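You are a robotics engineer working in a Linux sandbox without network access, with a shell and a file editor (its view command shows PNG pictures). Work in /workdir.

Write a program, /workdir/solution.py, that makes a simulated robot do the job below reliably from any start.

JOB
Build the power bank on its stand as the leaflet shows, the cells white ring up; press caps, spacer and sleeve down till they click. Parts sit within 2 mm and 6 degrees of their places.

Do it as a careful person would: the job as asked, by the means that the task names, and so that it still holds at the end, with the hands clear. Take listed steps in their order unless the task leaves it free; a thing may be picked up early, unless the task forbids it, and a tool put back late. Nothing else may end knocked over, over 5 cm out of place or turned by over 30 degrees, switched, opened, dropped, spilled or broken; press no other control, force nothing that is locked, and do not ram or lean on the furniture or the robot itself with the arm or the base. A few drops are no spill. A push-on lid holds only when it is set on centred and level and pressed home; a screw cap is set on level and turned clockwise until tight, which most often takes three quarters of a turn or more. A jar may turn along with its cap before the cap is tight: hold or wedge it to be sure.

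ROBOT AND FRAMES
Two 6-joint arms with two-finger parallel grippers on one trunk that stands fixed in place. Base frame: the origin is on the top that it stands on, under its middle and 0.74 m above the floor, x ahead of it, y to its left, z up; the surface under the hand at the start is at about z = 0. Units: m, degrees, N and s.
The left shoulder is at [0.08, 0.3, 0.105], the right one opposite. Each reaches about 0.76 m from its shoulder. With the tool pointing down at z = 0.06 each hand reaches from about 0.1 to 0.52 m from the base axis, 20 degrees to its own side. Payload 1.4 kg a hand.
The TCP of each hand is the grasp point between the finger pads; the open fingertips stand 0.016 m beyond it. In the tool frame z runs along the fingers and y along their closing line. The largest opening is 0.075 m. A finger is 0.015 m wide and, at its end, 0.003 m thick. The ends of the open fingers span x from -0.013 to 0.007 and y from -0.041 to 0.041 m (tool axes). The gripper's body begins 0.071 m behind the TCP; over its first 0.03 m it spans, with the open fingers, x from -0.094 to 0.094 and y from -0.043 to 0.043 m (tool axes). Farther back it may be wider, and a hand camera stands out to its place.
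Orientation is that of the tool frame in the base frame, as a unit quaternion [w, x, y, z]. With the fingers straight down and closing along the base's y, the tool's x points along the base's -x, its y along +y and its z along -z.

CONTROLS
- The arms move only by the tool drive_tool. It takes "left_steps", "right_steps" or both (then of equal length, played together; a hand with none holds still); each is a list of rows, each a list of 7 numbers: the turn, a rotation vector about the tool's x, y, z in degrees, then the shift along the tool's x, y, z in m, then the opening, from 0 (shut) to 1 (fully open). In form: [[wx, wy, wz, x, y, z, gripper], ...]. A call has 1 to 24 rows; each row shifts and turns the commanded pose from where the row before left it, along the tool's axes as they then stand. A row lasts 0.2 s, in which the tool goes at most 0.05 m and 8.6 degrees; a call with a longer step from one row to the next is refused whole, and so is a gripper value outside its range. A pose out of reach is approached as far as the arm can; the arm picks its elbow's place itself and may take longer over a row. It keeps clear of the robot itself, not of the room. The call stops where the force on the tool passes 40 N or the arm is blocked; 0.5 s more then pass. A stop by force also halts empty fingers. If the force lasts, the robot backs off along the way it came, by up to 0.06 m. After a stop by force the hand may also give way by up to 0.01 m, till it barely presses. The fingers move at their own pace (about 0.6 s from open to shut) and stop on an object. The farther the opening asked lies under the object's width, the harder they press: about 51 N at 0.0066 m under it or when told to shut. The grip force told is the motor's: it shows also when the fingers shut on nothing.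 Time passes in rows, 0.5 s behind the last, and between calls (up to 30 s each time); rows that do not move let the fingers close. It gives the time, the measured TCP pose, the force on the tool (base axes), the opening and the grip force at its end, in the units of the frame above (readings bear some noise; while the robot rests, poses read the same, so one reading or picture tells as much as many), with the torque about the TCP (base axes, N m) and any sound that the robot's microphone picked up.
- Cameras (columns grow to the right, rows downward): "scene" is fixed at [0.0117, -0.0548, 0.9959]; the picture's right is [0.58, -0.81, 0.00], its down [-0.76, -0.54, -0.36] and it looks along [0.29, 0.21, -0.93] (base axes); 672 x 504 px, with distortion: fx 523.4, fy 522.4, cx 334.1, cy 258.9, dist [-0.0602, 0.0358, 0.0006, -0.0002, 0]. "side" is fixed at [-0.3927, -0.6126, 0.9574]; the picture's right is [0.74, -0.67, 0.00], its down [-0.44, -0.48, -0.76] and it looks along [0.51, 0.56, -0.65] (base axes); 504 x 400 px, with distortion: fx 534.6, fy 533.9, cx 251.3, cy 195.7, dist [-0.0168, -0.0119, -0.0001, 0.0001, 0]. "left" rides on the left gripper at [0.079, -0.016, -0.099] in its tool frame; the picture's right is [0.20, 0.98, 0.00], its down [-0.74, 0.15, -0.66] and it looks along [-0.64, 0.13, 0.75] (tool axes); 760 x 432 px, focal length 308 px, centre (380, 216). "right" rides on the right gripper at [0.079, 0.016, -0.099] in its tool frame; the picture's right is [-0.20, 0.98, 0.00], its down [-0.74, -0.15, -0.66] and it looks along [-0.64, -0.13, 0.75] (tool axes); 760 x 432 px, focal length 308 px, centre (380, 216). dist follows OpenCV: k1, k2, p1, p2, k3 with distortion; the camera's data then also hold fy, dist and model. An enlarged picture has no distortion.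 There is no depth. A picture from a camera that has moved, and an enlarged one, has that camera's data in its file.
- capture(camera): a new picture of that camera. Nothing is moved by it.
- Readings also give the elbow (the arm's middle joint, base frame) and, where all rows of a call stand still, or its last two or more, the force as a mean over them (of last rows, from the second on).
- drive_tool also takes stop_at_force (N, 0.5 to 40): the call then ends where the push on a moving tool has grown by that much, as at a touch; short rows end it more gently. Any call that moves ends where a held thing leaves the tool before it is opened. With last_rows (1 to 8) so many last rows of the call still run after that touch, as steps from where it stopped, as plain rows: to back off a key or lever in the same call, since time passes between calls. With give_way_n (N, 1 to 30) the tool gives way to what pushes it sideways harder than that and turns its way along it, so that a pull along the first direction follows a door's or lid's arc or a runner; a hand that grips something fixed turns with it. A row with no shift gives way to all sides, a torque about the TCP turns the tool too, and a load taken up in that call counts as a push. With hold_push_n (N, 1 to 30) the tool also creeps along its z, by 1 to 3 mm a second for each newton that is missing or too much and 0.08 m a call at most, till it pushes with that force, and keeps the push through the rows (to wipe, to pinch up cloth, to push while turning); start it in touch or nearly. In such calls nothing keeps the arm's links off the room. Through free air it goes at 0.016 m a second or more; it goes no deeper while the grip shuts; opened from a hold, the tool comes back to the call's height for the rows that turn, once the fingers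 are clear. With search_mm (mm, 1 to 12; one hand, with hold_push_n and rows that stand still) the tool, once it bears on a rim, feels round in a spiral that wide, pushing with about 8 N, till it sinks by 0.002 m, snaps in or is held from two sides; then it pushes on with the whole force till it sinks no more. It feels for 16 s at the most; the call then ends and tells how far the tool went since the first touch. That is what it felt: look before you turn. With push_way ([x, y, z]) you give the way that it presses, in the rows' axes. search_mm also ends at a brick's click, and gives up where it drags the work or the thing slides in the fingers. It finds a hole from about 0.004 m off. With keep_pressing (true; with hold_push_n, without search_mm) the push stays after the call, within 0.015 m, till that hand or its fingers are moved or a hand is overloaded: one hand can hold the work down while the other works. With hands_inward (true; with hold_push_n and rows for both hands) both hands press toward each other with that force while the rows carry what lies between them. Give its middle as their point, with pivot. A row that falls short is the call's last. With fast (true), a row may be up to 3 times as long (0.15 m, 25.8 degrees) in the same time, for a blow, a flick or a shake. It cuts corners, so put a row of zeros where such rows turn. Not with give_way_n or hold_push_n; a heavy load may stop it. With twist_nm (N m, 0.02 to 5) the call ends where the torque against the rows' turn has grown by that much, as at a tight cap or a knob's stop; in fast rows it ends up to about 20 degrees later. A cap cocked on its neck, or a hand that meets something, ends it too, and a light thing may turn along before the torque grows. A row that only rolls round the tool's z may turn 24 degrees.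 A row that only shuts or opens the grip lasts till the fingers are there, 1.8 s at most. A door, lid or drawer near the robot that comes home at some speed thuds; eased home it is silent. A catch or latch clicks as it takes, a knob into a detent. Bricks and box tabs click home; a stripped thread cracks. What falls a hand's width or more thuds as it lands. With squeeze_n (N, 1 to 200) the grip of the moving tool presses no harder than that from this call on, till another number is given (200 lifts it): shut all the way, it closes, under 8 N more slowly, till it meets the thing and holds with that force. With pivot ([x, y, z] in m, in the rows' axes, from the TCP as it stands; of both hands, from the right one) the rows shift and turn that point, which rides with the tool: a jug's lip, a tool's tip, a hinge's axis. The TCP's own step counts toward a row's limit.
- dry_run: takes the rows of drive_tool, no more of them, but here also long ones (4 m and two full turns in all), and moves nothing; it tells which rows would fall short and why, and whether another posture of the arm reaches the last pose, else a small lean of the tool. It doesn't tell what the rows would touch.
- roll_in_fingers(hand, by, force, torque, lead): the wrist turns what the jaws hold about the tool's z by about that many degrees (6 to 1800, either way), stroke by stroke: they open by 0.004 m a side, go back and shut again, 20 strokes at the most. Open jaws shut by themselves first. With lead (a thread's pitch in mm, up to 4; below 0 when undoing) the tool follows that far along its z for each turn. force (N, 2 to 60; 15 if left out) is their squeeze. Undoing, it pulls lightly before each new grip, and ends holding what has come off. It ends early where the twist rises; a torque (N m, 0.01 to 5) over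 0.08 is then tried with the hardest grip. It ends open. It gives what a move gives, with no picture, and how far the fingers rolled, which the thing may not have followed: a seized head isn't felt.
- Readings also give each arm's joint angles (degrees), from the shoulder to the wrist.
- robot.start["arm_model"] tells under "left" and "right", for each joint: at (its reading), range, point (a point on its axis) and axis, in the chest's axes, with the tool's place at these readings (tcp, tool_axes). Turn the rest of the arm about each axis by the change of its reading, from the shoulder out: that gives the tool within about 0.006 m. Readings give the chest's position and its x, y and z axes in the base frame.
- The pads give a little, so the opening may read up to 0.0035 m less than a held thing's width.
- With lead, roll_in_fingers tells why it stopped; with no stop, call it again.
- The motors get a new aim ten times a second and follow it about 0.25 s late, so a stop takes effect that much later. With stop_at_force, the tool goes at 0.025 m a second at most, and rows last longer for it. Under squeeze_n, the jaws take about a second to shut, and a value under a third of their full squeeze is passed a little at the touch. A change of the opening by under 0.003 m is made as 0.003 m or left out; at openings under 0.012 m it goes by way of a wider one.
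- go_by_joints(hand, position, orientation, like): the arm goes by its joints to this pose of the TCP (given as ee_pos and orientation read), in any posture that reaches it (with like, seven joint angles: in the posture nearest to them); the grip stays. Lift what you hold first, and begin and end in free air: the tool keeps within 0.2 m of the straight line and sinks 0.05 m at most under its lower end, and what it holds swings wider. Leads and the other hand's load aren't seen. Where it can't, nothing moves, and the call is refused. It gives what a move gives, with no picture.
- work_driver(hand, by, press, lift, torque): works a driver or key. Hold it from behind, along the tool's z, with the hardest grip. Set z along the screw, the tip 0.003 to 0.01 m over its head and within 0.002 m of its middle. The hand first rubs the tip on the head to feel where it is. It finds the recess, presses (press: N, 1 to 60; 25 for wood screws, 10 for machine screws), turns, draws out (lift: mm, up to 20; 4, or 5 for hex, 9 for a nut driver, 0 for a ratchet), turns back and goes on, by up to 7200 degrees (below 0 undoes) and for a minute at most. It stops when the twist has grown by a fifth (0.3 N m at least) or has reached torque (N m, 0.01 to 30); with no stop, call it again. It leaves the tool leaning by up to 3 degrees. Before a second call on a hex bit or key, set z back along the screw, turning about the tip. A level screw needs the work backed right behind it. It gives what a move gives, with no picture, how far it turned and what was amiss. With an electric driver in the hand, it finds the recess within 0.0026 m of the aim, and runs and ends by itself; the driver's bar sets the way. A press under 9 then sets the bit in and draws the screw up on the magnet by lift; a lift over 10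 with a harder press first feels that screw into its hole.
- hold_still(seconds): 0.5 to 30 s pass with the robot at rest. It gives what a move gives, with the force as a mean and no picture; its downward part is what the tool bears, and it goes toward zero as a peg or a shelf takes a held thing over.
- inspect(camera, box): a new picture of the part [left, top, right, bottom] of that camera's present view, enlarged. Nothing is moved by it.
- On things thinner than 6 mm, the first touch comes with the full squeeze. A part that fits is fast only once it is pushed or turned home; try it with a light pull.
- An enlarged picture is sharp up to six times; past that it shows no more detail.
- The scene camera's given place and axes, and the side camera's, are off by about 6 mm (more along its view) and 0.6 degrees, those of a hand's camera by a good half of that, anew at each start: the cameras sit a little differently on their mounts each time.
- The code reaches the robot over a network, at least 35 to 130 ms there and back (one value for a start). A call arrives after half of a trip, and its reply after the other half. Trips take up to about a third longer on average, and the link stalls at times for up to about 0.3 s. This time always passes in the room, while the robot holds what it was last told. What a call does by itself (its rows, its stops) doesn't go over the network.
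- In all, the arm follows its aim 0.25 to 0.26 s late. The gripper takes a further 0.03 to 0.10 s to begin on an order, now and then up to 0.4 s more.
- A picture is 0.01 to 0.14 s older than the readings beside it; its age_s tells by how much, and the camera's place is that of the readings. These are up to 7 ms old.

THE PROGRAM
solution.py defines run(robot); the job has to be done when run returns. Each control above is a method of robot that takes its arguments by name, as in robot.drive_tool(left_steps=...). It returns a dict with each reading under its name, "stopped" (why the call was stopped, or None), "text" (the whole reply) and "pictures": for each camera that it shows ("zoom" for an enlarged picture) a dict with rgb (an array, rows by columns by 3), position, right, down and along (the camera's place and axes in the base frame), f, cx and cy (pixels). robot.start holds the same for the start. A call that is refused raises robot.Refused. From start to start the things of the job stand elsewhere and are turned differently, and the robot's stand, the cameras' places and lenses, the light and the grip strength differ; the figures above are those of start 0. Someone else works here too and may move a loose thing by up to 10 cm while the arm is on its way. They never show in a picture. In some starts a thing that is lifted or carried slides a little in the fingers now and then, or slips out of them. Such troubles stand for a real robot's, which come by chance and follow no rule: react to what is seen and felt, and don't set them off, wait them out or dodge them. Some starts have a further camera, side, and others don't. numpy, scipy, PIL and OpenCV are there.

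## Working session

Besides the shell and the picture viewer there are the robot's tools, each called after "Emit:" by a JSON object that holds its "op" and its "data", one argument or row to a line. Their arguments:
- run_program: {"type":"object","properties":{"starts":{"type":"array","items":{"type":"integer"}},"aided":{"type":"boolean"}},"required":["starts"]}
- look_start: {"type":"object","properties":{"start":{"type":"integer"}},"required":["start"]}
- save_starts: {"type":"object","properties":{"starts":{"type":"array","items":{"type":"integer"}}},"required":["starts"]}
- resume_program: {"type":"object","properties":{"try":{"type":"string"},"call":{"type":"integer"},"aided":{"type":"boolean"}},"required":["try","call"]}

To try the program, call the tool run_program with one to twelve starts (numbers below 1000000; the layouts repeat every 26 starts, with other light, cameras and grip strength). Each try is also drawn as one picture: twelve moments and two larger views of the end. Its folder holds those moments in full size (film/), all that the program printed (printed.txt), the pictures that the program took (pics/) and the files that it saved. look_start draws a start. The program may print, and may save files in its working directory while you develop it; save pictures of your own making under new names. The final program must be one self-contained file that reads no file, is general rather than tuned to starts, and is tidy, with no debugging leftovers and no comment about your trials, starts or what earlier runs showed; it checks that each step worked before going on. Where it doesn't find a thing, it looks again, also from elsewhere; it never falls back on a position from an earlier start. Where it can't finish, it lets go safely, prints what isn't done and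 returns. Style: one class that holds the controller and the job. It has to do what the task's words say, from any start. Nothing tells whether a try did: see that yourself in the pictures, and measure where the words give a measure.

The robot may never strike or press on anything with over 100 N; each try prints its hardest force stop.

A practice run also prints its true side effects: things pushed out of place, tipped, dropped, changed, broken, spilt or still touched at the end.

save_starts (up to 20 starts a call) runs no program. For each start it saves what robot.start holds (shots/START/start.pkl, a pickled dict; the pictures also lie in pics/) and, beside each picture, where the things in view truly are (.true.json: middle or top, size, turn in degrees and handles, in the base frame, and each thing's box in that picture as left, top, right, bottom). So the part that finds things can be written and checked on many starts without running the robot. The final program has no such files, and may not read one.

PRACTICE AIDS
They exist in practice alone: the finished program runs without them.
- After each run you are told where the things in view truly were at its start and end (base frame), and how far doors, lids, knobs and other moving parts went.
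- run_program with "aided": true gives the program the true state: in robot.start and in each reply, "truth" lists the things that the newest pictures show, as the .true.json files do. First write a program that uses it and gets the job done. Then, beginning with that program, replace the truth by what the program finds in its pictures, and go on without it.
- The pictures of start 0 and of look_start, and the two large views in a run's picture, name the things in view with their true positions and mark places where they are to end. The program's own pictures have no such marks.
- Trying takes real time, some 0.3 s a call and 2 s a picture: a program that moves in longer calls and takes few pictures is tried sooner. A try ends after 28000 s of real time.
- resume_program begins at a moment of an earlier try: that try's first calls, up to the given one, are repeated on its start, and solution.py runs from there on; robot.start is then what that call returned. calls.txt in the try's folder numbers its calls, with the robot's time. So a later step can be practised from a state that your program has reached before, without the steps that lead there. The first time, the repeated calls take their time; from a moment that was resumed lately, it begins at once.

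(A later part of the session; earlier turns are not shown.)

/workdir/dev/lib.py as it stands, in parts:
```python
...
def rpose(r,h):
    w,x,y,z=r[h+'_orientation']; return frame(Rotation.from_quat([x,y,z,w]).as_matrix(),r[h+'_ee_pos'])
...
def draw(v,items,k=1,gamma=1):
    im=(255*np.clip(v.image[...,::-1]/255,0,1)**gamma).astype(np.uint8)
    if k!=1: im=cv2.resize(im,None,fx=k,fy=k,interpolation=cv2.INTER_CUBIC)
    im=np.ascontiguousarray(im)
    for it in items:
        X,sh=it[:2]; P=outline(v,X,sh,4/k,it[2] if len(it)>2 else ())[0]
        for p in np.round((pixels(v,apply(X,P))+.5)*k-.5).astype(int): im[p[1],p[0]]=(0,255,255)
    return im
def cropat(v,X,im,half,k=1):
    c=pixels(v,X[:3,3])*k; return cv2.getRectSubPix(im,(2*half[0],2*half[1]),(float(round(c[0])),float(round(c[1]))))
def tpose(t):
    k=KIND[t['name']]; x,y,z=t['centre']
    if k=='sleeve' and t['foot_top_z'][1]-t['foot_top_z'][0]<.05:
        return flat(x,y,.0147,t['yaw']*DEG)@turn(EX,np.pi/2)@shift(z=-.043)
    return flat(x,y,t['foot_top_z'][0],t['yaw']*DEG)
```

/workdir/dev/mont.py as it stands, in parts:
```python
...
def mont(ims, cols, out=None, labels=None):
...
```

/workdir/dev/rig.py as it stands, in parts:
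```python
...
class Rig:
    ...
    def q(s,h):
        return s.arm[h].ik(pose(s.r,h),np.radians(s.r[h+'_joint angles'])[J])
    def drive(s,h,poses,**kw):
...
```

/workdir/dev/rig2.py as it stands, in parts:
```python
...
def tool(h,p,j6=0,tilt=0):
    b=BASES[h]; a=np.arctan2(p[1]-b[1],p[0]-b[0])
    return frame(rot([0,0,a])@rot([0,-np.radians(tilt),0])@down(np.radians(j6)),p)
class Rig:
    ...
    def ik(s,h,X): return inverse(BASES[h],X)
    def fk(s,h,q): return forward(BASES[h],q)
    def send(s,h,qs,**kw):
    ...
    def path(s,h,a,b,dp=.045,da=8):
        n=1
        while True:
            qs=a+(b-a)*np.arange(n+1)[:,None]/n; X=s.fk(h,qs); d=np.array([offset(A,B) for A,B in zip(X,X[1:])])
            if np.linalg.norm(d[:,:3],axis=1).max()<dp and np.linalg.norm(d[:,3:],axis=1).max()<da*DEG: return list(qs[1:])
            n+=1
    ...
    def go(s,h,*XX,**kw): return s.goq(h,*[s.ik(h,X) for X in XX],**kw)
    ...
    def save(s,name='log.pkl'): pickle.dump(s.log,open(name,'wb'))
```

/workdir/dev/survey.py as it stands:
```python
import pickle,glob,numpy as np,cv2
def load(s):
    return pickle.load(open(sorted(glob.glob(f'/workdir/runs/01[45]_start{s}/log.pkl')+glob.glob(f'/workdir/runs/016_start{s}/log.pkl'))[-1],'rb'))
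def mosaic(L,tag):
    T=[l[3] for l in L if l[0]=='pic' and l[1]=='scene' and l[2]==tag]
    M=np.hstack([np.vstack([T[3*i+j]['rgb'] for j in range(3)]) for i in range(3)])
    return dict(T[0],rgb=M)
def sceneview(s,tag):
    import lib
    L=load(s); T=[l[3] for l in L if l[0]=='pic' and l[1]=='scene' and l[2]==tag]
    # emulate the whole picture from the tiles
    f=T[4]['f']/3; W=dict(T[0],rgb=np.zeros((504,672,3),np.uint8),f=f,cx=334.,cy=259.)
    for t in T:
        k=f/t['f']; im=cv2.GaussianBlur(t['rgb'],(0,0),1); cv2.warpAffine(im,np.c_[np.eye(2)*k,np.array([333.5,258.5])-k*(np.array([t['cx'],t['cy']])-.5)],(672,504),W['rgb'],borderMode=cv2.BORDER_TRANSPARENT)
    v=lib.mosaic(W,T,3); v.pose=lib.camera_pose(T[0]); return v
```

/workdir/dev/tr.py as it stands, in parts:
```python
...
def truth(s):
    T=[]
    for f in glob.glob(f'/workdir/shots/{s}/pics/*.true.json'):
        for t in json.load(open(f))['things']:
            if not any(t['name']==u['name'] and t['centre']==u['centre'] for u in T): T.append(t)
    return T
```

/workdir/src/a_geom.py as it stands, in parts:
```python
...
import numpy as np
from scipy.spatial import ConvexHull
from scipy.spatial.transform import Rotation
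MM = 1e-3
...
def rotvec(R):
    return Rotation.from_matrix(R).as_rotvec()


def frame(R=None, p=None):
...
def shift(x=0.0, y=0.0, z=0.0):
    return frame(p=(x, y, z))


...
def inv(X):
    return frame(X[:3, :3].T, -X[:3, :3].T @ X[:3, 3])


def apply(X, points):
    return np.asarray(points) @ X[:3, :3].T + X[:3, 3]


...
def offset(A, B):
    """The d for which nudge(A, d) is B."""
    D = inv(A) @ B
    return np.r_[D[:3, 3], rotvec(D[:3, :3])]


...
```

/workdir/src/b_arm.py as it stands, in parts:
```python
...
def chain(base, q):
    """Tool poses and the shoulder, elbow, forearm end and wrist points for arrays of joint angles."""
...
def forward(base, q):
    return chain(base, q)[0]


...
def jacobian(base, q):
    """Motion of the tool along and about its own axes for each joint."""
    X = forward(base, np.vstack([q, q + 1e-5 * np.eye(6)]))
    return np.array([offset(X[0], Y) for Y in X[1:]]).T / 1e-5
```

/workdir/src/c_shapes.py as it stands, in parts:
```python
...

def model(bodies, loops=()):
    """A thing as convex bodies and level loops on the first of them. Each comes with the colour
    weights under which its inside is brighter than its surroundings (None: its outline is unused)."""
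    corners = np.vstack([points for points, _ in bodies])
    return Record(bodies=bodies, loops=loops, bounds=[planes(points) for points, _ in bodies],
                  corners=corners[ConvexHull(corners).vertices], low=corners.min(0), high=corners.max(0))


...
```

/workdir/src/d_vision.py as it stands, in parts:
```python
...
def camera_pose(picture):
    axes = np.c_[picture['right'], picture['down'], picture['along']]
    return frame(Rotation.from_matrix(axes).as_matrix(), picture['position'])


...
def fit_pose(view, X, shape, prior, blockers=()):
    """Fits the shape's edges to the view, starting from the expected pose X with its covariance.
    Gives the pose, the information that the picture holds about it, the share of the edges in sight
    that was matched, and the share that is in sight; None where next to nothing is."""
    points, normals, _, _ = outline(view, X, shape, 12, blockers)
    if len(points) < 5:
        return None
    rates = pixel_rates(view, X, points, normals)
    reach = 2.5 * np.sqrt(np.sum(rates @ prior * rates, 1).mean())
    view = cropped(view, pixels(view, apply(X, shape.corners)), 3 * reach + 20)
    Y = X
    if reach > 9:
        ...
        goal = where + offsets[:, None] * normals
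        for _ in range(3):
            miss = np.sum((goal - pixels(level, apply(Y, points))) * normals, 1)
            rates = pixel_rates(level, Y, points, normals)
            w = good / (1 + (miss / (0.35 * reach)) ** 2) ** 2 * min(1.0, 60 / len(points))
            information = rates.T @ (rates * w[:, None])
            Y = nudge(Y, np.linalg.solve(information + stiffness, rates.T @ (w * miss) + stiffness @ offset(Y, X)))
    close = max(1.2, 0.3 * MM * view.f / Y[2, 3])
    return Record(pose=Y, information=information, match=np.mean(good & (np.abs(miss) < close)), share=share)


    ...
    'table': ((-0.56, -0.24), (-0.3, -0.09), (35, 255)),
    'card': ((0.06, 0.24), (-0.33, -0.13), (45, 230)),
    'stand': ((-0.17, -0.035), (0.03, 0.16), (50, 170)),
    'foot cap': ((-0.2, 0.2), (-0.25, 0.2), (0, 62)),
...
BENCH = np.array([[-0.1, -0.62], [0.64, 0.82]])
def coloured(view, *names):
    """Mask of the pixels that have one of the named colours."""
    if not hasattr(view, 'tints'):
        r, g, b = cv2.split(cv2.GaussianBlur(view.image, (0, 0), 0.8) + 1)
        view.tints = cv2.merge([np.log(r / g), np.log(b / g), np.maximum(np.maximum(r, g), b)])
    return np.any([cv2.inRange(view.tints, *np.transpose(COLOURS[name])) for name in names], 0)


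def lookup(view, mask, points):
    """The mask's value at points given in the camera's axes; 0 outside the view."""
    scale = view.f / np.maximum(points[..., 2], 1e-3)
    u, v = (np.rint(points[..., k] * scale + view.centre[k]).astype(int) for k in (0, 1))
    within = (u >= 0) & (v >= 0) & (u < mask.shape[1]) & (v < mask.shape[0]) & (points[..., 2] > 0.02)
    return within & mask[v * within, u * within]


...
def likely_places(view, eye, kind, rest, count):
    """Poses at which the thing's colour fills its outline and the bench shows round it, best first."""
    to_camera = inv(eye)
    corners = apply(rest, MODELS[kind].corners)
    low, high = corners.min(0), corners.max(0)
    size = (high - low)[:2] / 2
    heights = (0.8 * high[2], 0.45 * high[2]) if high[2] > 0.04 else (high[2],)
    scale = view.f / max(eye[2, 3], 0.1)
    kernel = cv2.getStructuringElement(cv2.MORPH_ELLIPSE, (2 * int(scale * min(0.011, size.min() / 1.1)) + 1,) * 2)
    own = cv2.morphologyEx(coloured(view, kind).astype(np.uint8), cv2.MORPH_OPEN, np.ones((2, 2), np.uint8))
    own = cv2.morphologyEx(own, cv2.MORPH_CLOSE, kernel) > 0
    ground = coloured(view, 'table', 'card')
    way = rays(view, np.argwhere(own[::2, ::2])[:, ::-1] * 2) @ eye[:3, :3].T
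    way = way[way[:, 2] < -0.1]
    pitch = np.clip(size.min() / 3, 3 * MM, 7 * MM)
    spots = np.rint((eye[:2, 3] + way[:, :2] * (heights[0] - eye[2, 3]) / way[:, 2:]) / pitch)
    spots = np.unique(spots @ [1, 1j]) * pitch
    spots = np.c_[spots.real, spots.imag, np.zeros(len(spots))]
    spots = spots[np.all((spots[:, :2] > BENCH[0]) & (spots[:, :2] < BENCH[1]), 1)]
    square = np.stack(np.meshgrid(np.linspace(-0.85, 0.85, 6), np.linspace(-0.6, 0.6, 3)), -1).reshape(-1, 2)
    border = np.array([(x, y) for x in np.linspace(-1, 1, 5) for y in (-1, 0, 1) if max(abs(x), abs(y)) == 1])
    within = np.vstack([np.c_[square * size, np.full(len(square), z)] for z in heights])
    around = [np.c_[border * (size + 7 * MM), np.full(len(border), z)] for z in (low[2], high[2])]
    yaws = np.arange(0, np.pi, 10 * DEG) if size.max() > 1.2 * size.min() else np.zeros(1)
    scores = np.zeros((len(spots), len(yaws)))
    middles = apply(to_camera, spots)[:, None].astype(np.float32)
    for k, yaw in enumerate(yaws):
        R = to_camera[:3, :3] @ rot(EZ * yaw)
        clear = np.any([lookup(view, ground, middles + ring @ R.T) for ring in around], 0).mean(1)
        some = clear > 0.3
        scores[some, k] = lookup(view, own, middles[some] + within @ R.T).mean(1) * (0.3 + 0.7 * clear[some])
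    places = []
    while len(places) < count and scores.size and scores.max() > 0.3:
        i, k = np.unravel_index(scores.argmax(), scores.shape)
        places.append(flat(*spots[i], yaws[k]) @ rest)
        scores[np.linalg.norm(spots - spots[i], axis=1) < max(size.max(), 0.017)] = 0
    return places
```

View /workdir/start0/pics/000_scene.png

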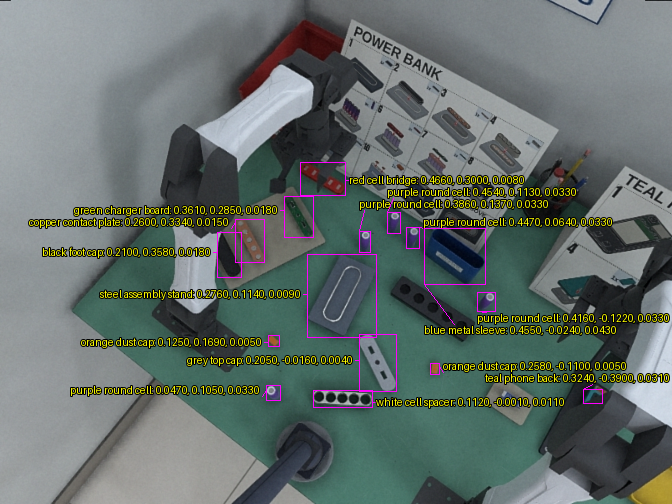

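```bash
cd /workdir; ls v | tr '\n' ' '; cat solution.py; cat dev/tr.py dev/mont.py dev/refine.py; python3 -c "
import sys; sys.path.insert(0,'dev')
from tr import truth
for t in truth(0): print(t['name'],t['centre'],t['size'],t.get('yaw'),t.get('foot_top_z'))
"
```

```text
a.png b.png c.png m0.png m6.png import sys; sys.path.insert(0,'/workdir/dev')
from rig2 import *
def run(robot):
    g=Rig(robot); t0=time.time()
    try: body(robot,g)
    finally: g.save(); print('t',t0%1000,time.time()-t0)
def tiles(g,tag):
    for i in range(3):
        for j in range(3): g.shot('scene',tag,[224*i,168*j,224*(i+1),168*(j+1)])
def body(robot,g):
    tiles(g,'A')
    for h in BASES: g.shot(h,'A')
    for h in BASES:
        p=pose(g.r,h)[:3,3]; d=unit((p-BASES[h])*[1,1,0])
        g.go(h,tool(h,BASES[h]+d*.32+EZ*.17,0,10),tool(h,BASES[h]+d*.2+EZ*.165,0,3))
        g.shot(h,'B')
        c=(372 if h=='left' else 388)
        g.shot(h,'fing',[c-135,100,c+135,100+270*432/760])
        for i in range(2):
            for j in range(2): g.shot(h,'Bz',[380*i,216*j,380*(i+1),216*(j+1)]) if j==0 else 0
    tiles(g,'B')
import json,glob
def truth(s):
    T=[]
    for f in glob.glob(f'/workdir/shots/{s}/pics/*.true.json'):
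        for t in json.load(open(f))['things']:
            if not any(t['name']==u['name'] and t['centre']==u['centre'] for u in T): T.append(t)
    return T
import cv2, numpy as np, sys
def mont(ims, cols, out=None, labels=None):
    h=max(i.shape[0] for i in ims); w=max(i.shape[1] for i in ims)
    rows=(len(ims)+cols-1)//cols
    M=np.zeros((rows*h,cols*w,3),np.uint8)
    for k,i in enumerate(ims):
        if i.ndim==2: i=cv2.cvtColor(i,cv2.COLOR_GRAY2BGR)
        y,x=(k//cols)*h,(k%cols)*w
        M[y:y+i.shape[0],x:x+i.shape[1]]=i
        if labels is not None: cv2.putText(M,str(labels[k]),(x+4,y+16),0,0.55,(0,255,255),1,cv2.LINE_AA)
    if out: cv2.imwrite(out,M)
    return M
from lib import *
from scipy.optimize import least_squares
from scipy.sparse import lil_matrix
def lines_of(sh): return [(p,w,True) for p,w in sh.bodies if w]+[(p,w,False) for p,w in sh.loops]
def sdist(v,X,pts,m):
    u=pixels(v,apply(X,pts)); u=u[cv2.convexHull(u.astype(np.float32),returnPoints=False)[:,0]]
    d=unit(np.roll(u,-1,0)-u); n=np.c_[d[:,1],-d[:,0]]; n*=np.sign(np.sum((u-u.mean(0))*n,1).mean())
    return (m@n.T-np.sum(n*u,1)).max(1)
def refine(fn,p,obs,sig=1.,rounds=3,reach=4,step=6,prior=None,fixed=()):
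    """fn(p)->(bodies,loops). obs: dict(v,X,blockers,[X0,W])"""
    keys=[k for k in p if k not in fixed]; p0=np.array([p[k] for k in keys],float); pv=p0.copy(); U=np.array([MM]*3+[DEG]*3); nk=len(keys)
    mk=lambda x:fn({**p,**dict(zip(keys,x))})
    for rd in range(rounds):
        sh=model(*mk(pv)); M=[]
        for o in obs:
            P,n,W,_=outline(o['v'],o['X'],sh,step,o.get('blockers',())); u=pixels(o['v'],apply(o['X'],P))
            d,ok=edge_offsets(o['v'],u,n,W,reach); L=lines_of(sh)
            D=np.array([np.abs(sdist(o['v'],o['X'],l[0],u))+9*np.any(W!=l[1],axis=1) for l in L]).argmin(0)
            M.append([(k,(u+d[:,None]*n)[ok&(D==k)]) for k in range(len(L)) if np.any(ok&(D==k))])
        def res(x):
            b,l=mk(x[:nk]); L=[q for q,w in b if w]+[q for q,w in l]; out=[]
            for i,(o,Mi) in enumerate(zip(obs,M)):
                X=nudge(o['X'],x[nk+6*i:][:6]*U); out+=[sdist(o['v'],X,L[k],m) for k,m in Mi]
                out.append(o['W']@offset(o['X0'],X) if 'W' in o else x[nk+6*i:][:6]*.01)
            return np.r_[np.concatenate(out),(x[:nk]-p0)/sig*.5]
        ns=[sum(len(m) for k,m in Mi)+6 for Mi in M]; S=lil_matrix((sum(ns)+nk,nk+6*len(obs))); S[:,:nk]=1; a=0
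        for i,c in enumerate(ns): S[a:a+c,nk+6*i:nk+6*i+6]=1; a+=c
        x=np.r_[pv,np.zeros(6*len(obs))]; S=S.toarray()>0
        for it in range(5):
            r=res(x); Jm=np.zeros(S.shape)
            for k in range(nk): e=np.zeros(len(x)); e[k]=.02; Jm[:,k]=(res(x+e)-r)/.02
            for k in range(6):
                e=np.zeros(len(x)); e[nk+k::6]=.01; Jm[:,nk+k::6]=((res(x+e)-r)/.01)[:,None]*S[:,nk+k::6]
            w=1/(1+(r/(.2*reach))**2); w[-nk:]=1; a=0
            for c in ns: a+=c; w[a-6:a]=1
            A=Jm.T@(Jm*w[:,None]); x=x-np.linalg.solve(A+1e-2*np.eye(len(x)),Jm.T@(w*r))
        pv=x[:nk]
        for i,o in enumerate(obs): o['X']=nudge(o['X'],x[nk+6*i:][:6]*U)
    sd=np.sqrt(np.diag(np.linalg.inv(A+1e-6*np.eye(len(x)))))[:nk]*.5
    print('  ',' '.join(f'{k}={a:.2f}({b:.2f})' for k,a,b in zip(keys,pv,sd)),'mad',np.median(np.abs(r)).round(3))
    return {**p,**dict(zip(keys,pv))}
steel assembly stand [0.276, 0.114, 0.009] [0.15, 0.08, 0.018] -171.0 [0.0, 0.018]
copper contact plate [0.26, 0.334, 0.015] [0.105, 0.021, 0.003] -116.0 [0.013, 0.016]
purple round cell [0.047, 0.105, 0.033] [0.018, 0.018, 0.065] 92.0 [0.0, 0.065]
purple round cell [0.416, -0.122, 0.033] [0.018, 0.018, 0.065] -12.0 [0.0, 0.065]
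purple round cell [0.447, 0.064, 0.033] [0.018, 0.018, 0.065] 91.0 [0.0, 0.065]
purple round cell [0.386, 0.137, 0.033] [0.018, 0.018, 0.065] 151.0 [0.0, 0.065]
purple round cell [0.454, 0.113, 0.033] [0.018, 0.018, 0.065] 128.0 [0.0, 0.065]
red cell bridge [0.466, 0.3, 0.008] [0.11, 0.026, 0.015] -89.0 [0.0, 0.015]
green charger board [0.361, 0.285, 0.018] [0.102, 0.019, 0.01] -116.0 [0.013, 0.023]
black foot cap [0.21, 0.358, 0.018] [0.113, 0.029, 0.01] -116.0 [0.013, 0.023]
white cell spacer [0.112, -0.001, 0.011] [0.106, 0.022, 0.022] -58.0 [0.0, 0.022]
blue metal sleeve [0.455, -0.024, 0.043] [0.113, 0.029, 0.086] -94.0 [0.0, 0.086]
grey top cap [0.205, -0.016, 0.004] [0.113, 0.029, 0.007] -119.0 [0.0, 0.007]
orange dust cap [0.258, -0.11, 0.005] [0.02, 0.012, 0.009] 24.0 [0.0, 0.009]
orange dust cap [0.125, 0.169, 0.005] [0.02, 0.012, 0.009] -95.0 [0.0, 0.009]
teal phone back [0.324, -0.39, 0.031] [0.058, 0.124, 0.008] -90.0 [0.027, 0.035]
```

```bash
cd /workdir; cat > solution.py <<'E'
import sys; sys.path.insert(0,'/workdir/dev')
from rig2 import *
SG={'left':np.array([-1,1,1,1,1,-1]),'right':np.array([1,1,1,1,-1,1])}
def rq(g,h): return (np.array(g.r[h+'_joint angles'])[[0,1,3,4,5,6]]-[0,0,90,0,90,0])*SG[h]*DEG
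def rep(g,h,tag):
    r=g.r; q=rq(g,h); F=np.r_[r.get(h+'_mean force',r[h+'_contact_force']),r[h+'_torque']]
    X=g.fk(h,q); R=X[:3,:3]; tau=jacobian(BASES[h],q).T@np.r_[R.T@F[:3],R.T@F[3:]]
    print(tag,'t%.1f'%r['clock'],'p',(X[:3,3]*1e3).round(1),'lag',((g.cmd[h]-q)/DEG).round(1),'F',F[:3].round(1),'tau',tau.round(2))
def run(robot):
    g=Rig(robot); h='left'
    try:
        p=np.array([.276+.03,.114+.03,0])
        g.g[h]=0
        g.go(h,tool(h,[.3,.25,.15]),tool(h,p+EZ*.06)); rep(g,h,'hover')
        X=tool(h,p+EZ*.05); x,y,z,w=Rotation.from_matrix(X[:3,:3]).as_quat()
        g.r=robot.go_by_joints(hand=h,position=list(X[:3,3]),orientation=[w,x,y,z]); g.cmd[h]=g.ik(h,X); rep(g,h,'gbj'); print(g.r['text'][:200])
        for z in (.04,.03,.02,.01,0,-.01):
            X=tool(h,p+EZ*z); g.send(h,g.path(h,g.cmd[h],g.ik(h,X),dp=.004)+[g.ik(h,X)]*3); rep(g,h,'z%.2f'%z)
        g.go(h,tool(h,p+EZ*.05)); rep(g,h,'up')
        c=g.cmd[h].copy()
        g.r=robot.drive_tool(left_steps=[[0,0,0,0,0,.005,0]]*10,stop_at_force=6); rep(g,h,'stop'); print(g.r['text'][:300])
        g.r=robot.drive_tool(left_steps=[[0,0,0,0,0,0,0]]*10,hold_push_n=20); rep(g,h,'push'); print(g.r['text'][:400])
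        g.r=robot.hold_still(seconds=.5); rep(g,h,'after')
        g.r=robot.drive_tool(left_steps=[[0,0,0,0,0,-.005,0]]*6); rep(g,h,'up30')
        g.r=robot.drive_tool(left_steps=[[0,0,0,0,0,-.005,0]]*6); rep(g,h,'up30')
    finally: g.save()
E
cat > /tmp/b.py <<'E'
import sys; sys.path.insert(0,'/workdir/dev')
from lib import *
from survey import load
SG={'left':np.array([-1,1,1,1,1,-1]),'right':np.array([1,1,1,1,-1,1])}
L=pickle.load(open('/workdir/runs/008_start8/log.pkl','rb'))
D=[];E=[]
for l in L:
    if l[0]=='pic' and l[1]=='left':
        r=l[4]; h='left'; q=(np.array(r[h+'_joint angles'])[[0,1,3,4,5,6]]-[0,0,90,0,90,0])*SG[h]*DEG
        X=forward(BASES[h],q); M=inv(X)@camera_pose(l[3]); D.append(np.r_[M[:3,3]*1e3,rotvec(M[:3,:3])/DEG]); E.append(offset(X,rpose(r,h))/[MM,MM,MM,DEG,DEG,DEG])
print(len(D),np.mean(D,0),np.std(D,0)); print(np.mean(E,0),np.std(E,0))
for s in (26,27,28):
  L=load(s)
  for l in L:
    if l[0]=='pic' and l[1]!='scene' and l[2] in 'AB':
        r=l[4]; h=l[1]; q=(np.array(r[h+'_joint angles'])[[0,1,3,4,5,6]]-[0,0,90,0,90,0])*SG[h]*DEG
        M=inv(forward(BASES[h],q))@camera_pose(l[3]); print(s,h,np.r_[M[:3,3]*1e3,rotvec(M[:3,:3])/DEG],l[3]['f'])
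print([ (l[2],l[3]['rgb'].shape,l[3]['f']) for l in L if l[0]=='pic' and l[1]=='left'], L[0][3].keys())
E
python3 /tmp/b.py
```

```text
190 [ 79.524 -16.479 -99.385 -34.352 -27.944  74.731] [0.45  0.283 0.223 0.066 0.075 0.045]
[ 0.005  0.023  0.142 -0.003  0.006  0.002] [0.221 0.201 0.189 0.057 0.055 0.064]
26 left [ 78.375 -16.922 -99.494 -34.309 -28.09   74.792] 307.6
26 right [  78.464   17.72  -100.213  -29.504  -36.206   96.754] 307.6
26 left [ 78.315 -16.989 -99.301 -34.264 -27.942  74.693] 307.6
26 right [ 78.854  17.202 -99.906 -29.376 -36.133  96.847] 307.6
27 left [ 79.781 -17.416 -99.279 -34.419 -27.93   74.789] 307.6
27 right [  78.329   15.82  -100.411  -29.628  -36.185   96.789] 307.6
27 left [ 79.838 -16.826 -99.678 -34.359 -27.904  74.739] 307.6
27 right [  78.499   15.57  -100.018  -29.476  -36.124   96.789] 307.6
28 left [ 79.525 -17.426 -99.373 -34.378 -28.209  74.74 ] 307.6
28 right [  78.105   16.322 -100.     -29.578  -36.308   96.812] 307.6
28 left [ 79.841 -16.87  -99.533 -34.265 -27.93   74.799] 307.6
28 right [  78.277   15.802 -100.154  -29.487  -36.237   96.82 ] 307.6
[('A', (432, 760, 3), 307.6), ('B', (432, 760, 3), 307.6), ('fing', (432, 760, 3), 865.7), ('Bz', (432, 760, 3), 615.2), ('Bz', (432, 760, 3), 615.2)] dict_keys(['position', 'right', 'down', 'along', 'f', 'cx', 'cy', 'age_s', 'rgb'])
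```

Emit:
{"op": "run_program", "data": {
  "starts": [0]
}}

```text
start 0: the program ran to its end; ended at 24 s after 14 calls; force stops 0; side effects: none; picture: runs/015_start0/film.png
truly, at the start (base frame, m): steel assembly stand middle [0.276, 0.114, 0.009], turned -171.0 degrees; copper contact plate middle [0.26, 0.334, 0.015], turned -116.0 degrees; purple round cell middle [0.047, 0.105, 0.033], turned 92.0 degrees; purple round cell middle [0.416, -0.122, 0.033], turned -12.0 degrees; purple round cell middle [0.447, 0.064, 0.033], turned 91.0 degrees; purple round cell middle [0.386, 0.137, 0.033], turned 151.0 degrees; purple round cell middle [0.454, 0.113, 0.033], turned 128.0 degrees; red cell bridge middle [0.466, 0.3, 0.008], turned -89.0 degrees; green charger board middle [0.361, 0.285, 0.018], turned -116.0 degrees; black foot cap middle [0.21, 0.358, 0.018], turned -116.0 degrees; white cell spacer middle [0.112, -0.001, 0.011], turned -58.0 degrees; blue metal sleeve middle [0.455, -0.024, 0.043], turned -94.0 degrees; grey top cap middle [0.205, -0.016, 0.004], turned -119.0 degrees; orange dust cap middle [0.258, -0.11, 0.005], turned 24.0 degrees; orange dust cap middle [0.125, 0.169, 0.005], turned -95.0 degrees; teal phone back middle [0.324, -0.39, 0.031], turned -90.0 degrees
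truly, at the end (base frame, m): steel assembly stand middle [0.276, 0.114, 0.009], turned -171.0 degrees; copper contact plate middle [0.26, 0.334, 0.015], turned -116.0 degrees; purple round cell middle [0.047, 0.105, 0.033], turned 92.0 degrees; purple round cell middle [0.416, -0.122, 0.033], turned -12.0 degrees; purple round cell middle [0.447, 0.064, 0.033], turned 91.0 degrees; purple round cell middle [0.386, 0.137, 0.033], turned 151.0 degrees; purple round cell middle [0.454, 0.113, 0.033], turned 128.0 degrees; red cell bridge middle [0.466, 0.3, 0.008], turned -89.0 degrees; green charger board middle [0.361, 0.285, 0.018], turned -116.0 degrees; black foot cap middle [0.21, 0.358, 0.018], turned -116.0 degrees; white cell spacer middle [0.112, -0.001, 0.011], turned -58.0 degrees; blue metal sleeve middle [0.455, -0.024, 0.043], turned -94.0 degrees; grey top cap middle [0.205, -0.016, 0.004], turned -119.0 degrees; orange dust cap middle [0.258, -0.11, 0.005], turned 24.0 degrees; orange dust cap middle [0.125, 0.169, 0.005], turned -95.0 degrees; teal phone back middle [0.324, -0.39, 0.031], turned -90.0 degrees
u [ 0.28 -0.06  0.22  0.31  0.13  0.03]
clock: 2.8
left_ee_pos: [0.3047, 0.1429, 0.0567]
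left_orientation: [0.002, 0.277, 0.961, -0.004]
left_contact_force: [-0.3, 1.3, 0.6]
left_torque: [0.01, 0.06, 0.01]
left_width: 0.0
left_finger_force:
z0.04 t4.6 p [307.2 141.6  46.8] lag [ 0.   0.7  0.9 -0.8  0.4  0.2] F [0.  0.2 0.8] tau [ 0.06 -0.21 -0.13  0.05  0.02  0.01]
z0.03 t6.4 p [307.4 140.8  38.1] lag [ 0.1  1.   0.8 -0.7  0.4  0.2] F [ 0.3 -0.2  0.8] tau [-0.02 -0.21 -0.24 -0.02 -0.02  0.01]
z0.02 t8.2 p [306.4 142.1  33.4] lag [ 0.   1.5  1.4 -2.1  0.4  0.2] F [ 0.4 -0.5  6.4] tau [-0.03 -1.78 -1.46  0.11 -0.09 -0.03]
z0.01 t10.0 p [306.6 141.9  32.9] lag [ 0.   2.4  2.6 -4.1  0.4  0.2] F [ 0.6 -0.7 15. ] tau [-0.07 -4.2  -3.3   0.35 -0.1  -0.03]
z0.00 t11.8 p [306.3 142.1  32.3] lag [ 0.   3.7  3.2 -5.6  0.4  0.2] F [ 0.2 -0.3 20.8] tau [-0.02 -5.7  -4.26  0.71 -0.09 -0.02]
z-0.01 t13.6 p [306.1 142.2  31.9] lag [ 0.   4.8  4.1 -7.6  0.4  0.2] F [-0.3  0.2 26.6] tau [ 0.01 -7.26 -5.23  1.06 -0.06 -0.02]
up t14.6 p [306.6 141.4  45. ] lag [ 0.1 -0.2 -0.8  1.5  0.4  0.2] F [0.7 0.  0.1] tau [ 0.11 -0.06 -0.2  -0.14  0.03  0.02]
stop t16.7 p [306.  142.   33.8] lag [ 0.  -0.7 -2.8  4.1  0.5  0.2] F [-0.7 -0.1  1.8] tau [-0.14 -0.46 -0.19  0.19 -0.06 -0.02]
clock: 16.7
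left_ee_pos: [0.3061, 0.1419, 0.0337]
left_orientation: [0.004, 0.277, 0.961, -0.006]
left_contact_force: [-0.7, -0.1, 1.8]
left_torque: [0.01, -0.02, 0.0]
left_width: 0.0
left_finger_force: 39.0
left_joint angles: [32.4, 16.7, 0.0, 106.4, 56.3, 89.5, 0.2]
left_elbow: [0.1408, 0.249, 0.3
push t19.3 p [306.4 142.1  32.6] lag [ 0.  -0.3 -3.5  5.   0.4  0.2] F [ 0.4 -0.6 14. ] tau [-0.11 -3.92 -3.06  0.32 -0.08 -0.01]
clock: 19.3
left_ee_pos: [0.3064, 0.1419, 0.0323]
left_orientation: [0.009, 0.277, 0.961, -0.006]
left_contact_force: [0.2, -0.2, 20.1]
left_mean force: [0.39, -0.64, 13.98]
left_torque: [-0.04, -0.05, -0.01]
left_width: 0.0
left_finger_force: 39.0
left_joint angles: [32.4, 16.3, 0.0, 107.1, 55.4, 89.6, 0.2]
left_elbow: [0.14, 0.25, 0.358]
right_ee_pos: [0.3978, -0.294, 0.122]
right_orientation: [
after t20.4 p [306.4 142.1  32.6] lag [ 0.  -0.3 -3.5  5.   0.4  0.2] F [ 0.  -0.5 19.9] tau [-0.12 -5.48 -4.08  0.68 -0.14 -0.01]
up30 t22.1 p [306.2 142.8  33.7] lag [-0.1 -0.2 -3.4  4.7  0.4  0.2] F [-1.2  1.1  0.6] tau [ 0.1  -0.05  0.4   0.41  0.   -0.01]
up30 t23.9 p [301.2 145.4  52.5] lag [ 0.  -0.2  0.6 -1.9  0.4  0.2] F [-0.1 -0.2 -2.6] tau [-0.06  0.68  0.48 -0.15 -0.07 -0.01]
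```

```bash
cd /workdir; grep -E "^(hover|gbj)" runs/015_start0/printed.txt; cat runs/015_start0/calls.txt | cut -c1-150; python3 - <<'E'
import pickle
L=pickle.load(open('/workdir/runs/015_start0/log.pkl','rb'))
print(L[-1][3].keys()); print(L[-2][3]['text'])
E
```

```text
hover t2.0 p [304.  142.9  68. ] lag [ 0.   0.6  1.1 -1.7  0.6  0.2] F [0.6 0.3 0.6] tau [ 0.14 -0.16 -0.21 -0.04  0.1   0.05]
gbj t2.8 p [304.9 143.1  57. ] lag [ 0.   0.9  0.6 -1.1  0.4  0.2] F [-0.3  1.3  0.6] tau [ 0.28 -0.06  0.22  0.31  0.13  0.03]
1 2.0 s drive_tool
2 2.8 s go_by_joints
3 4.6 s drive_tool
4 6.4 s drive_tool
5 8.2 s drive_tool
6 10.0 s drive_tool
7 11.8 s drive_tool
8 13.6 s drive_tool
9 14.6 s drive_tool
10 16.7 s drive_tool
11 19.3 s drive_tool
12 20.4 s hold_still
13 22.1 s drive_tool
14 23.9 s drive_tool
dict_keys(['stopped', 'text', 'clock', 'left_ee_pos', 'left_orientation', 'left_contact_force', 'left_torque', 'left_width', 'left_finger_force', 'left_joint angles', 'left_elbow', 'right_ee_pos', 'right_orientation', 'right_contact_force', 'right_torque', 'right_width', 'right_finger_force', 'right_joint angles', 'right_elbow', "left joints allow a turn about the tool's z of", 'chest position', 'chest axes'])
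clock: 13.6
left_ee_pos: [0.3059, 0.142, 0.0317]
left_orientation: [0.011, 0.277, 0.961, -0.007]
left_contact_force: [-0.2, 0.6, 26.5]
left_mean force: [-0.29, 0.17, 26.62]
left_torque: [-0.04, -0.02, 0.01]
left_width: 0.0
left_finger_force: 39.2
left_joint angles: [32.4, 16.1, 0.0, 107.5, 55.0, 89.6, 0.2]
left_elbow: [0.139, 0.2501, 0.359]
right_ee_pos: [0.3978, -0.2942, 0.122]
right_orientation: [-0.011, 0.003, 1.0, 0.004]
right_contact_force: [0.7, 0.2, 0.3]
right_mean force: [-0.04, 0.14, 0.08]
right_torque: [-0.02, -0.01, 0.03]
right_width: 0.075
right_finger_force: 0.1
right_joint angles: [0.6, 25.9, 0.0, 73.6, 81.7, 89.5, 0.9]
right_elbow: [0.195, -0.299, 0.3431]
left joints allow a turn about the tool's z of: [120.0, -120.0]
chest position: [-0.0, -0.0001, 0.1051]
chest axes: [[1.0, 0.0, 0.0003], [0.0, 1.0, 0.0001], [-0.0003, -0.0001, 1.0]]
```

```bash
cd /workdir
python3 - <<'E'
import re
p='/workdir/src/c_shapes.py'; s=open(p).read()
s=s.replace('''def model(bodies, loops=()):''','''def model(bodies, loops=()):''')
open(p,'w').write(s)
p='/workdir/src/d_vision.py'; s=open(p).read()
s=s.replace('''    Gives the pose, the information that the picture holds about it, the share of the edges in sight
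    that was matched, and the share that is in sight; None where next to nothing is."""''','''    Gives the pose, the information that the picture holds about it, its pull against the expectation,
    the matched share of the edges in sight, and the share that is in sight; None where next to nothing is."""''')
s=s.replace('''    return Record(pose=Y, information=information, match=np.mean(good & (np.abs(miss) < close)), share=share)''','''    return Record(pose=Y, information=information, pull=stiffness @ offset(X, Y),
                  match=np.mean(good & (np.abs(miss) < close)), share=share)''')
s=s.replace("""'card': ((0.06, 0.24), (-0.33, -0.13), (45, 230)),""","""'card': ((0.03, 0.24), (-0.33, -0.1), (45, 230)),""")
s=s.replace("""'stand': ((-0.17, -0.035), (0.03, 0.16), (50, 170)),""","""'stand': ((-0.17, -0.035), (0.02, 0.16), (50, 170)),""")
s=s.replace('''    own = cv2.morphologyEx(coloured(view, kind).astype(np.uint8), cv2.MORPH_OPEN, np.ones((2, 2), np.uint8))
    own = cv2.morphologyEx(own, cv2.MORPH_CLOSE, kernel) > 0''','''    own = coloured(view, kind).astype(np.uint8)
    if kind != 'cell':
        own = cv2.morphologyEx(own, cv2.MORPH_OPEN, np.ones((2, 2), np.uint8))
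    own = cv2.morphologyEx(own, cv2.MORPH_CLOSE, kernel) > 0''')
s=s.replace('''np.linspace(-0.6, 0.6, 3)), -1).reshape(-1, 2)''','''np.linspace(-0.7, 0.7, 3)), -1).reshape(-1, 2)''')
s=s.replace('''            scores[some, k]''','''            scores[some, k]''')
s=s.replace('''        scores[some, k] = lookup(view, own, middles[some] + within @ R.T).mean(1) * (0.3 + 0.7 * clear[some])''','''        spill = np.all([lookup(view, own, middles[some] + ring @ R.T) for ring in around], 0).mean(1)
        scores[some, k] = (lookup(view, own, middles[some] + within @ R.T).mean(1) - spill) * (0.3 + 0.7 * clear[some])''')
open(p,'w').write(s)
E
export OMP_NUM_THREADS=1; python3 /tmp/a.py
```

```text
26 steel assembly stand [0.276, 0.114, 0.009] [0.708 0.693 0.449 0.   ]
30 purple round cell [0.257, 0.129, 0.033] [0. 0. 0. 0.]
30 purple round cell [0.16, 0.179, 0.033] [0. 0. 0. 0.]
30 purple round cell [0.083, 0.127, 0.033] [0. 0. 0. 0.]
30 white cell spacer [0.438, 0.386, 0.011] [0.    0.735 0.    0.   ]
30 orange dust cap [0.469, 0.245, 0.005] [0.    0.722 0.727 0.   ]
31 grey top cap [0.167, 0.395, 0.004] [0.183 0.    0.    0.   ]
33 red cell bridge [0.368, 0.37, 0.013] [0.417 0.    0.697 0.   ]
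8.781206846237183
stand [0.71 0.75 0.81 0.84 0.85 0.85] FP []
plate [1. 1. 1. 1. 1. 1.] FP [(0.7, 28, 2, [197, 522, 27]), (0.54, 31, 1, [285, 523, 17]), (0.53, 30, 2, [279, 480, 5]), (0.52, 35, 2, [325, 365, 13]), (0.52, 30, 1, [256, 483, 10])]
cell [0.   0.   0.   0.8  0.86 0.88] FP [(0.58, 36, 2, [409, 64, 40]), (0.53, 34, 3, [398, -128, 34]), (0.52, 36, 3, [420, -7, 34]), (0.49, 36, 2, [396, 73, 49]), (0.48, 36, 3, [396, -29, 51])]
bridge [0.7  0.76 0.99 0.99 0.99 1.  ] FP [(0.72, 30, 2, [331, 449, 1]), (0.52, 32, 2, [271, 331, 5]), (0.51, 32, 1, [259, 348, 2]), (0.51, 26, 1, [459, 353, 5]), (0.5, 36, 1, [443, 136, 7])]
board [0.76 0.78 0.8  0.82 0.86 0.89] FP []
foot cap [0.77 0.87 1.   1.   1.   1.  ] FP [(0.79, 36, 3, [330, -362, 26]), (0.79, 34, 2, [476, -27, 14]), (0.79, 29, 3, [307, -426, 47]), (0.79, 26, 3, [345, -357, 29]), (0.78, 32, 3, [336, -346, 27])]
spacer [0.73 0.79 0.81 0.82 0.83 0.93] FP [(0.62, 26, 2, [474, 287, 9]), (0.61, 34, 3, [392, -39, -2]), (0.42, 34, 3, [275, -190, -6]), (0.42, 32, 3, [487, -308, 5]), (0.41, 34, 0, [295, -189, 12])]
sleeve [0.9  0.91 0.98 0.99 0.99 0.99] FP [(0.69, 31, 3, [436, 19, 43]), (0.62, 27, 1, [156, -188, 48]), (0.62, 27, 0, [156, -188, 48]), (0.6, 27, 1, [167, -138, 46]), (0.58, 27, 0, [167, -138, 46])]
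top cap [0.18 0.95 0.99 1.   1.   1.  ] FP [(0.4, 36, 2, [267, 154, 14])]
dust cap [0.73 0.86 0.95 1.   1.   1.  ] FP [(0.64, 28, 2, [465, 18, 5])]
```

```bash
cd /workdir; export OMP_NUM_THREADS=1; cat > /tmp/b.py <<'E'
import sys; sys.path.insert(0,'/workdir/dev')
from lib import *
from survey import load,sceneview
v=sceneview(30,'B'); ims=[]
for t in truth(30):
    if t['name']=='purple round cell':
        X=inv(v.pose)@tpose(t); im=draw(v,[]); ims.append(cv2.resize(cropat(v,X@shift(z=.05),im,(50,50)),None,fx=2,fy=2))
for t in truth(30):
    if t['name']=='purple round cell':
        X=inv(v.pose)@tpose(t); m=coloured(v,'cell').astype(np.uint8)*255; ims.append(cv2.resize(cropat(v,X@shift(z=.05),m,(50,50)),None,fx=2,fy=2))
mont(ims,5,'/workdir/v/a.png')
E
python3 /tmp/b.py
```

```text
(no output)
```

View /workdir/v/a.png

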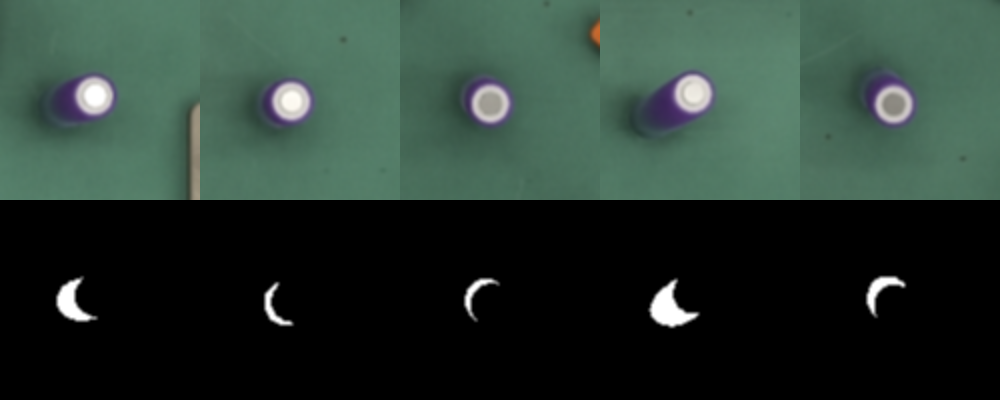

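```bash
cd /workdir; export OMP_NUM_THREADS=1; python3 - <<'E'
p='/workdir/src/d_vision.py'; s=open(p).read()
s=s.replace('''    own = coloured(view, kind).astype(np.uint8)
    if kind != 'cell':
        own = cv2.morphologyEx(own, cv2.MORPH_OPEN, np.ones((2, 2), np.uint8))
    own = cv2.morphologyEx(own, cv2.MORPH_CLOSE, kernel) > 0
    ground = coloured(view, 'table', 'card')
''','''    ground, tinted = coloured(view, 'table', 'card'), coloured(view, kind)
    if kind == 'cell':  # from above, little but its white top shows
        own = (cv2.dilate(tinted.astype(np.uint8), kernel) > 0) & ~ground
    else:
        own = cv2.morphologyEx(tinted.astype(np.uint8), cv2.MORPH_OPEN, np.ones((2, 2), np.uint8))
        own = cv2.morphologyEx(own, cv2.MORPH_CLOSE, kernel) > 0
''')
s=s.replace("spill = np.all([lookup(view, own,","spill = np.all([lookup(view, tinted,")
open(p,'w').write(s)
p='/workdir/src/a_geom.py'; s=open(p).read()
s=s.replace("from scipy.spatial import ConvexHull","from scipy.linalg import block_diag\nfrom scipy.ndimage import map_coordinates\nfrom scipy.spatial import ConvexHull")
open(p,'w').write(s)
E
cat > src/e_room.py <<'E'


# ---------------------------------------------------------------- the room

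GRID = 6 * MM
LEVELS = np.arange(0, 0.34, 0.01)
COLUMNS = np.stack(np.meshgrid(*(np.arange(a, b, GRID) for a, b in BENCH.T), indexing='ij'), -1)
FIXTURES = [(shift(), 0.05, 0.03), (shift(), 0.025, 1.0)] + [(frame(p=base), 0.06, 0.15) for base in BASES.values()]


def free_heights(view, eye, ground):
    """For each column of the bench, the lowest level through which the view sees bare ground."""
    to_camera = inv(eye)
    feet = apply(to_camera, np.dstack([COLUMNS, np.zeros(COLUMNS.shape[:2])])).astype(np.float32)
    heights = np.full(COLUMNS.shape[:2], np.inf)
    for z in LEVELS[LEVELS < eye[2, 3] - 0.03][::-1]:
        heights[lookup(view, ground, feet + (z * to_camera[:3, 2]).astype(np.float32))] = z
    return heights


def distance_field(heights):
    """Distances to whatever stands on the bench. What no view looks through is taken to lean back
    like the leaflets; a row in which no table shows is a wall."""
    heights = heights.copy()
    x, y = COLUMNS[..., 0], COLUMNS[..., 1]
    bare = heights == 0
    far_edge = np.where(bare, x, -np.inf).max(0)
    behind = np.maximum(x - np.maximum(far_edge, 0.42), 0)
    heights = np.minimum(heights, np.where(far_edge > 0.42, 0.03, 0.11) + 2.2 * behind + 0.1 * (x < far_edge))
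    heights[x < 0.4] = np.minimum(heights[x < 0.4], 0.07)
    heights[(x < 0) | (np.min([np.hypot(*(COLUMNS - X[:2, 3]).T).T for X, _, _ in FIXTURES], 0) < 0.085)] = 0
    heights[y > y[:, bare.sum(0) > 10].max() + GRID] = np.inf
    across = np.stack([cv2.distanceTransform((heights <= z).astype(np.uint8), cv2.DIST_L2, 5) for z in LEVELS], -1)
    across = np.minimum(across, 100) * GRID
    return np.stack([np.hypot(across, np.maximum(z - LEVELS - 0.005, 0)).min(-1) for z in LEVELS], -1) - np.maximum(
        heights[..., None].clip(0, 1) - LEVELS, 0) / 3


def room_distance(field, points):
    where = np.concatenate([(points[..., :2] - BENCH[0]) / GRID, points[..., 2:] / LEVELS[1]], -1)
    return map_coordinates(field, np.moveaxis(where, -1, 0), order=1, mode='nearest')


def prism_distance(X, half, height, points):
    """Signed distance of points from an upright prism with round ends that stands at pose X."""
    p = apply(inv(X), points)
    radius = min(half[1], 0.013) if half[0] > half[1] else half[1]
    a, b = np.abs(p[..., 0]) - half[0] + radius, np.abs(p[..., 1]) - half[1] + radius
    side = np.hypot(np.maximum(a, 0), np.maximum(b, 0)) + np.minimum(np.maximum(a, b), 0) - radius
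    up = np.abs(p[..., 2] - height / 2) - height / 2
    return np.hypot(np.maximum(side, 0), np.maximum(up, 0)) + np.minimum(np.maximum(side, up), 0)


def hand_balls(width):
    """Balls (x, y, z, radius, room to spare) that cover the gripper, in the tool's axes."""
    finger = [(x, y, z, r, spare) for xs, y, z, r, spare in (
        ((-3, 4), 1.4, 14.5, 1.5, 0), ((-11, -3, 5), 2, 6, 2, 0), ((-18, -7, 4), 3, -3, 3, 0),
        ((-29, -14, 1), 6, -16, 6, 1), ((-45, -24, -3), 11, -32, 11, 3), ((-80, -45, -8), 14, -50, 14, 4)) for x in xs]
    finger = np.array(finger) * MM + [0, width / 2, 0, 0, 0]
    body = [(x, y, -64, 18, 5) for x in (-77, -44, -11) for y in (-27, 0, 27)]
    body += [(79, -12, -99, 20, 5), (79, 12, -99, 20, 5), (50, 0, -90, 16, 5), (20, 0, -85, 16, 5),
             (-44, 0, -100, 30, 6), (-44, 0, -135, 30, 6), (-44, 0, -166, 36, 8), (-44, 0, -200, 36, 8)]
    return np.vstack([finger, finger * [1, -1, 1, 1, 1], np.array(body) * MM])


def load_balls(X, shape):
    """Balls on the surface of a held thing."""
    counts = np.ceil((shape.high - shape.low) / 0.028).astype(int) + 1
    r = 2 * MM
    points = list(itertools.product(*(np.linspace(a + r, b - r, n) for a, b, n in zip(shape.low, shape.high, counts))))
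    return np.c_[apply(X, points), np.full(len(points), r), np.zeros(len(points))]


def arm_balls(base, q, carried):
    """Centres, radii and wanted spare room of the balls on the arm and of those that its tool carries."""
    X, joints = chain(base, q)
    mix = np.array([[0.45, 0.55, 0, 0], [0, 1, 0, 0], [0, 0.75, 0.25, 0], [0, 0.5, 0.5, 0], [0, 0.25, 0.75, 0], [0, 0, 1, 0]])
    centres = carried[:, :3] @ np.swapaxes(X[..., :3, :3], -1, -2) + X[..., None, :3, 3]
    return (np.concatenate([centres, mix @ joints], -2), np.r_[carried[:, 3], 0.04, 0.05, 0.04, 0.04, 0.04, 0.045],
            np.r_[carried[:, 4], np.full(len(mix), 0.01)])
E
python3 /tmp/a.py | grep -v FP;  python3 /tmp/a.py | grep ^cell
```

```text
26 steel assembly stand [0.276, 0.114, 0.009] [0.708 0.693 0.449 0.   ]
30 white cell spacer [0.438, 0.386, 0.011] [0.    0.735 0.305 0.   ]
30 orange dust cap [0.469, 0.245, 0.005] [0.    0.722 0.727 0.   ]
31 grey top cap [0.167, 0.395, 0.004] [0.115 0.223 0.    0.   ]
33 red cell bridge [0.368, 0.37, 0.013] [0.747 0.    0.697 0.   ]
6.804577589035034
cell [0.8  0.83 0.86 0.88 0.88 0.89] FP [(0.86, 29, 3, [489, -25, 26]), (0.85, 29, 3, [491, -24, 25]), (0.58, 36, 2, [407, 66, 42]), (0.52, 36, 3, [422, -5, 33]), (0.51, 34, 3, [388, -136, 43])]
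```

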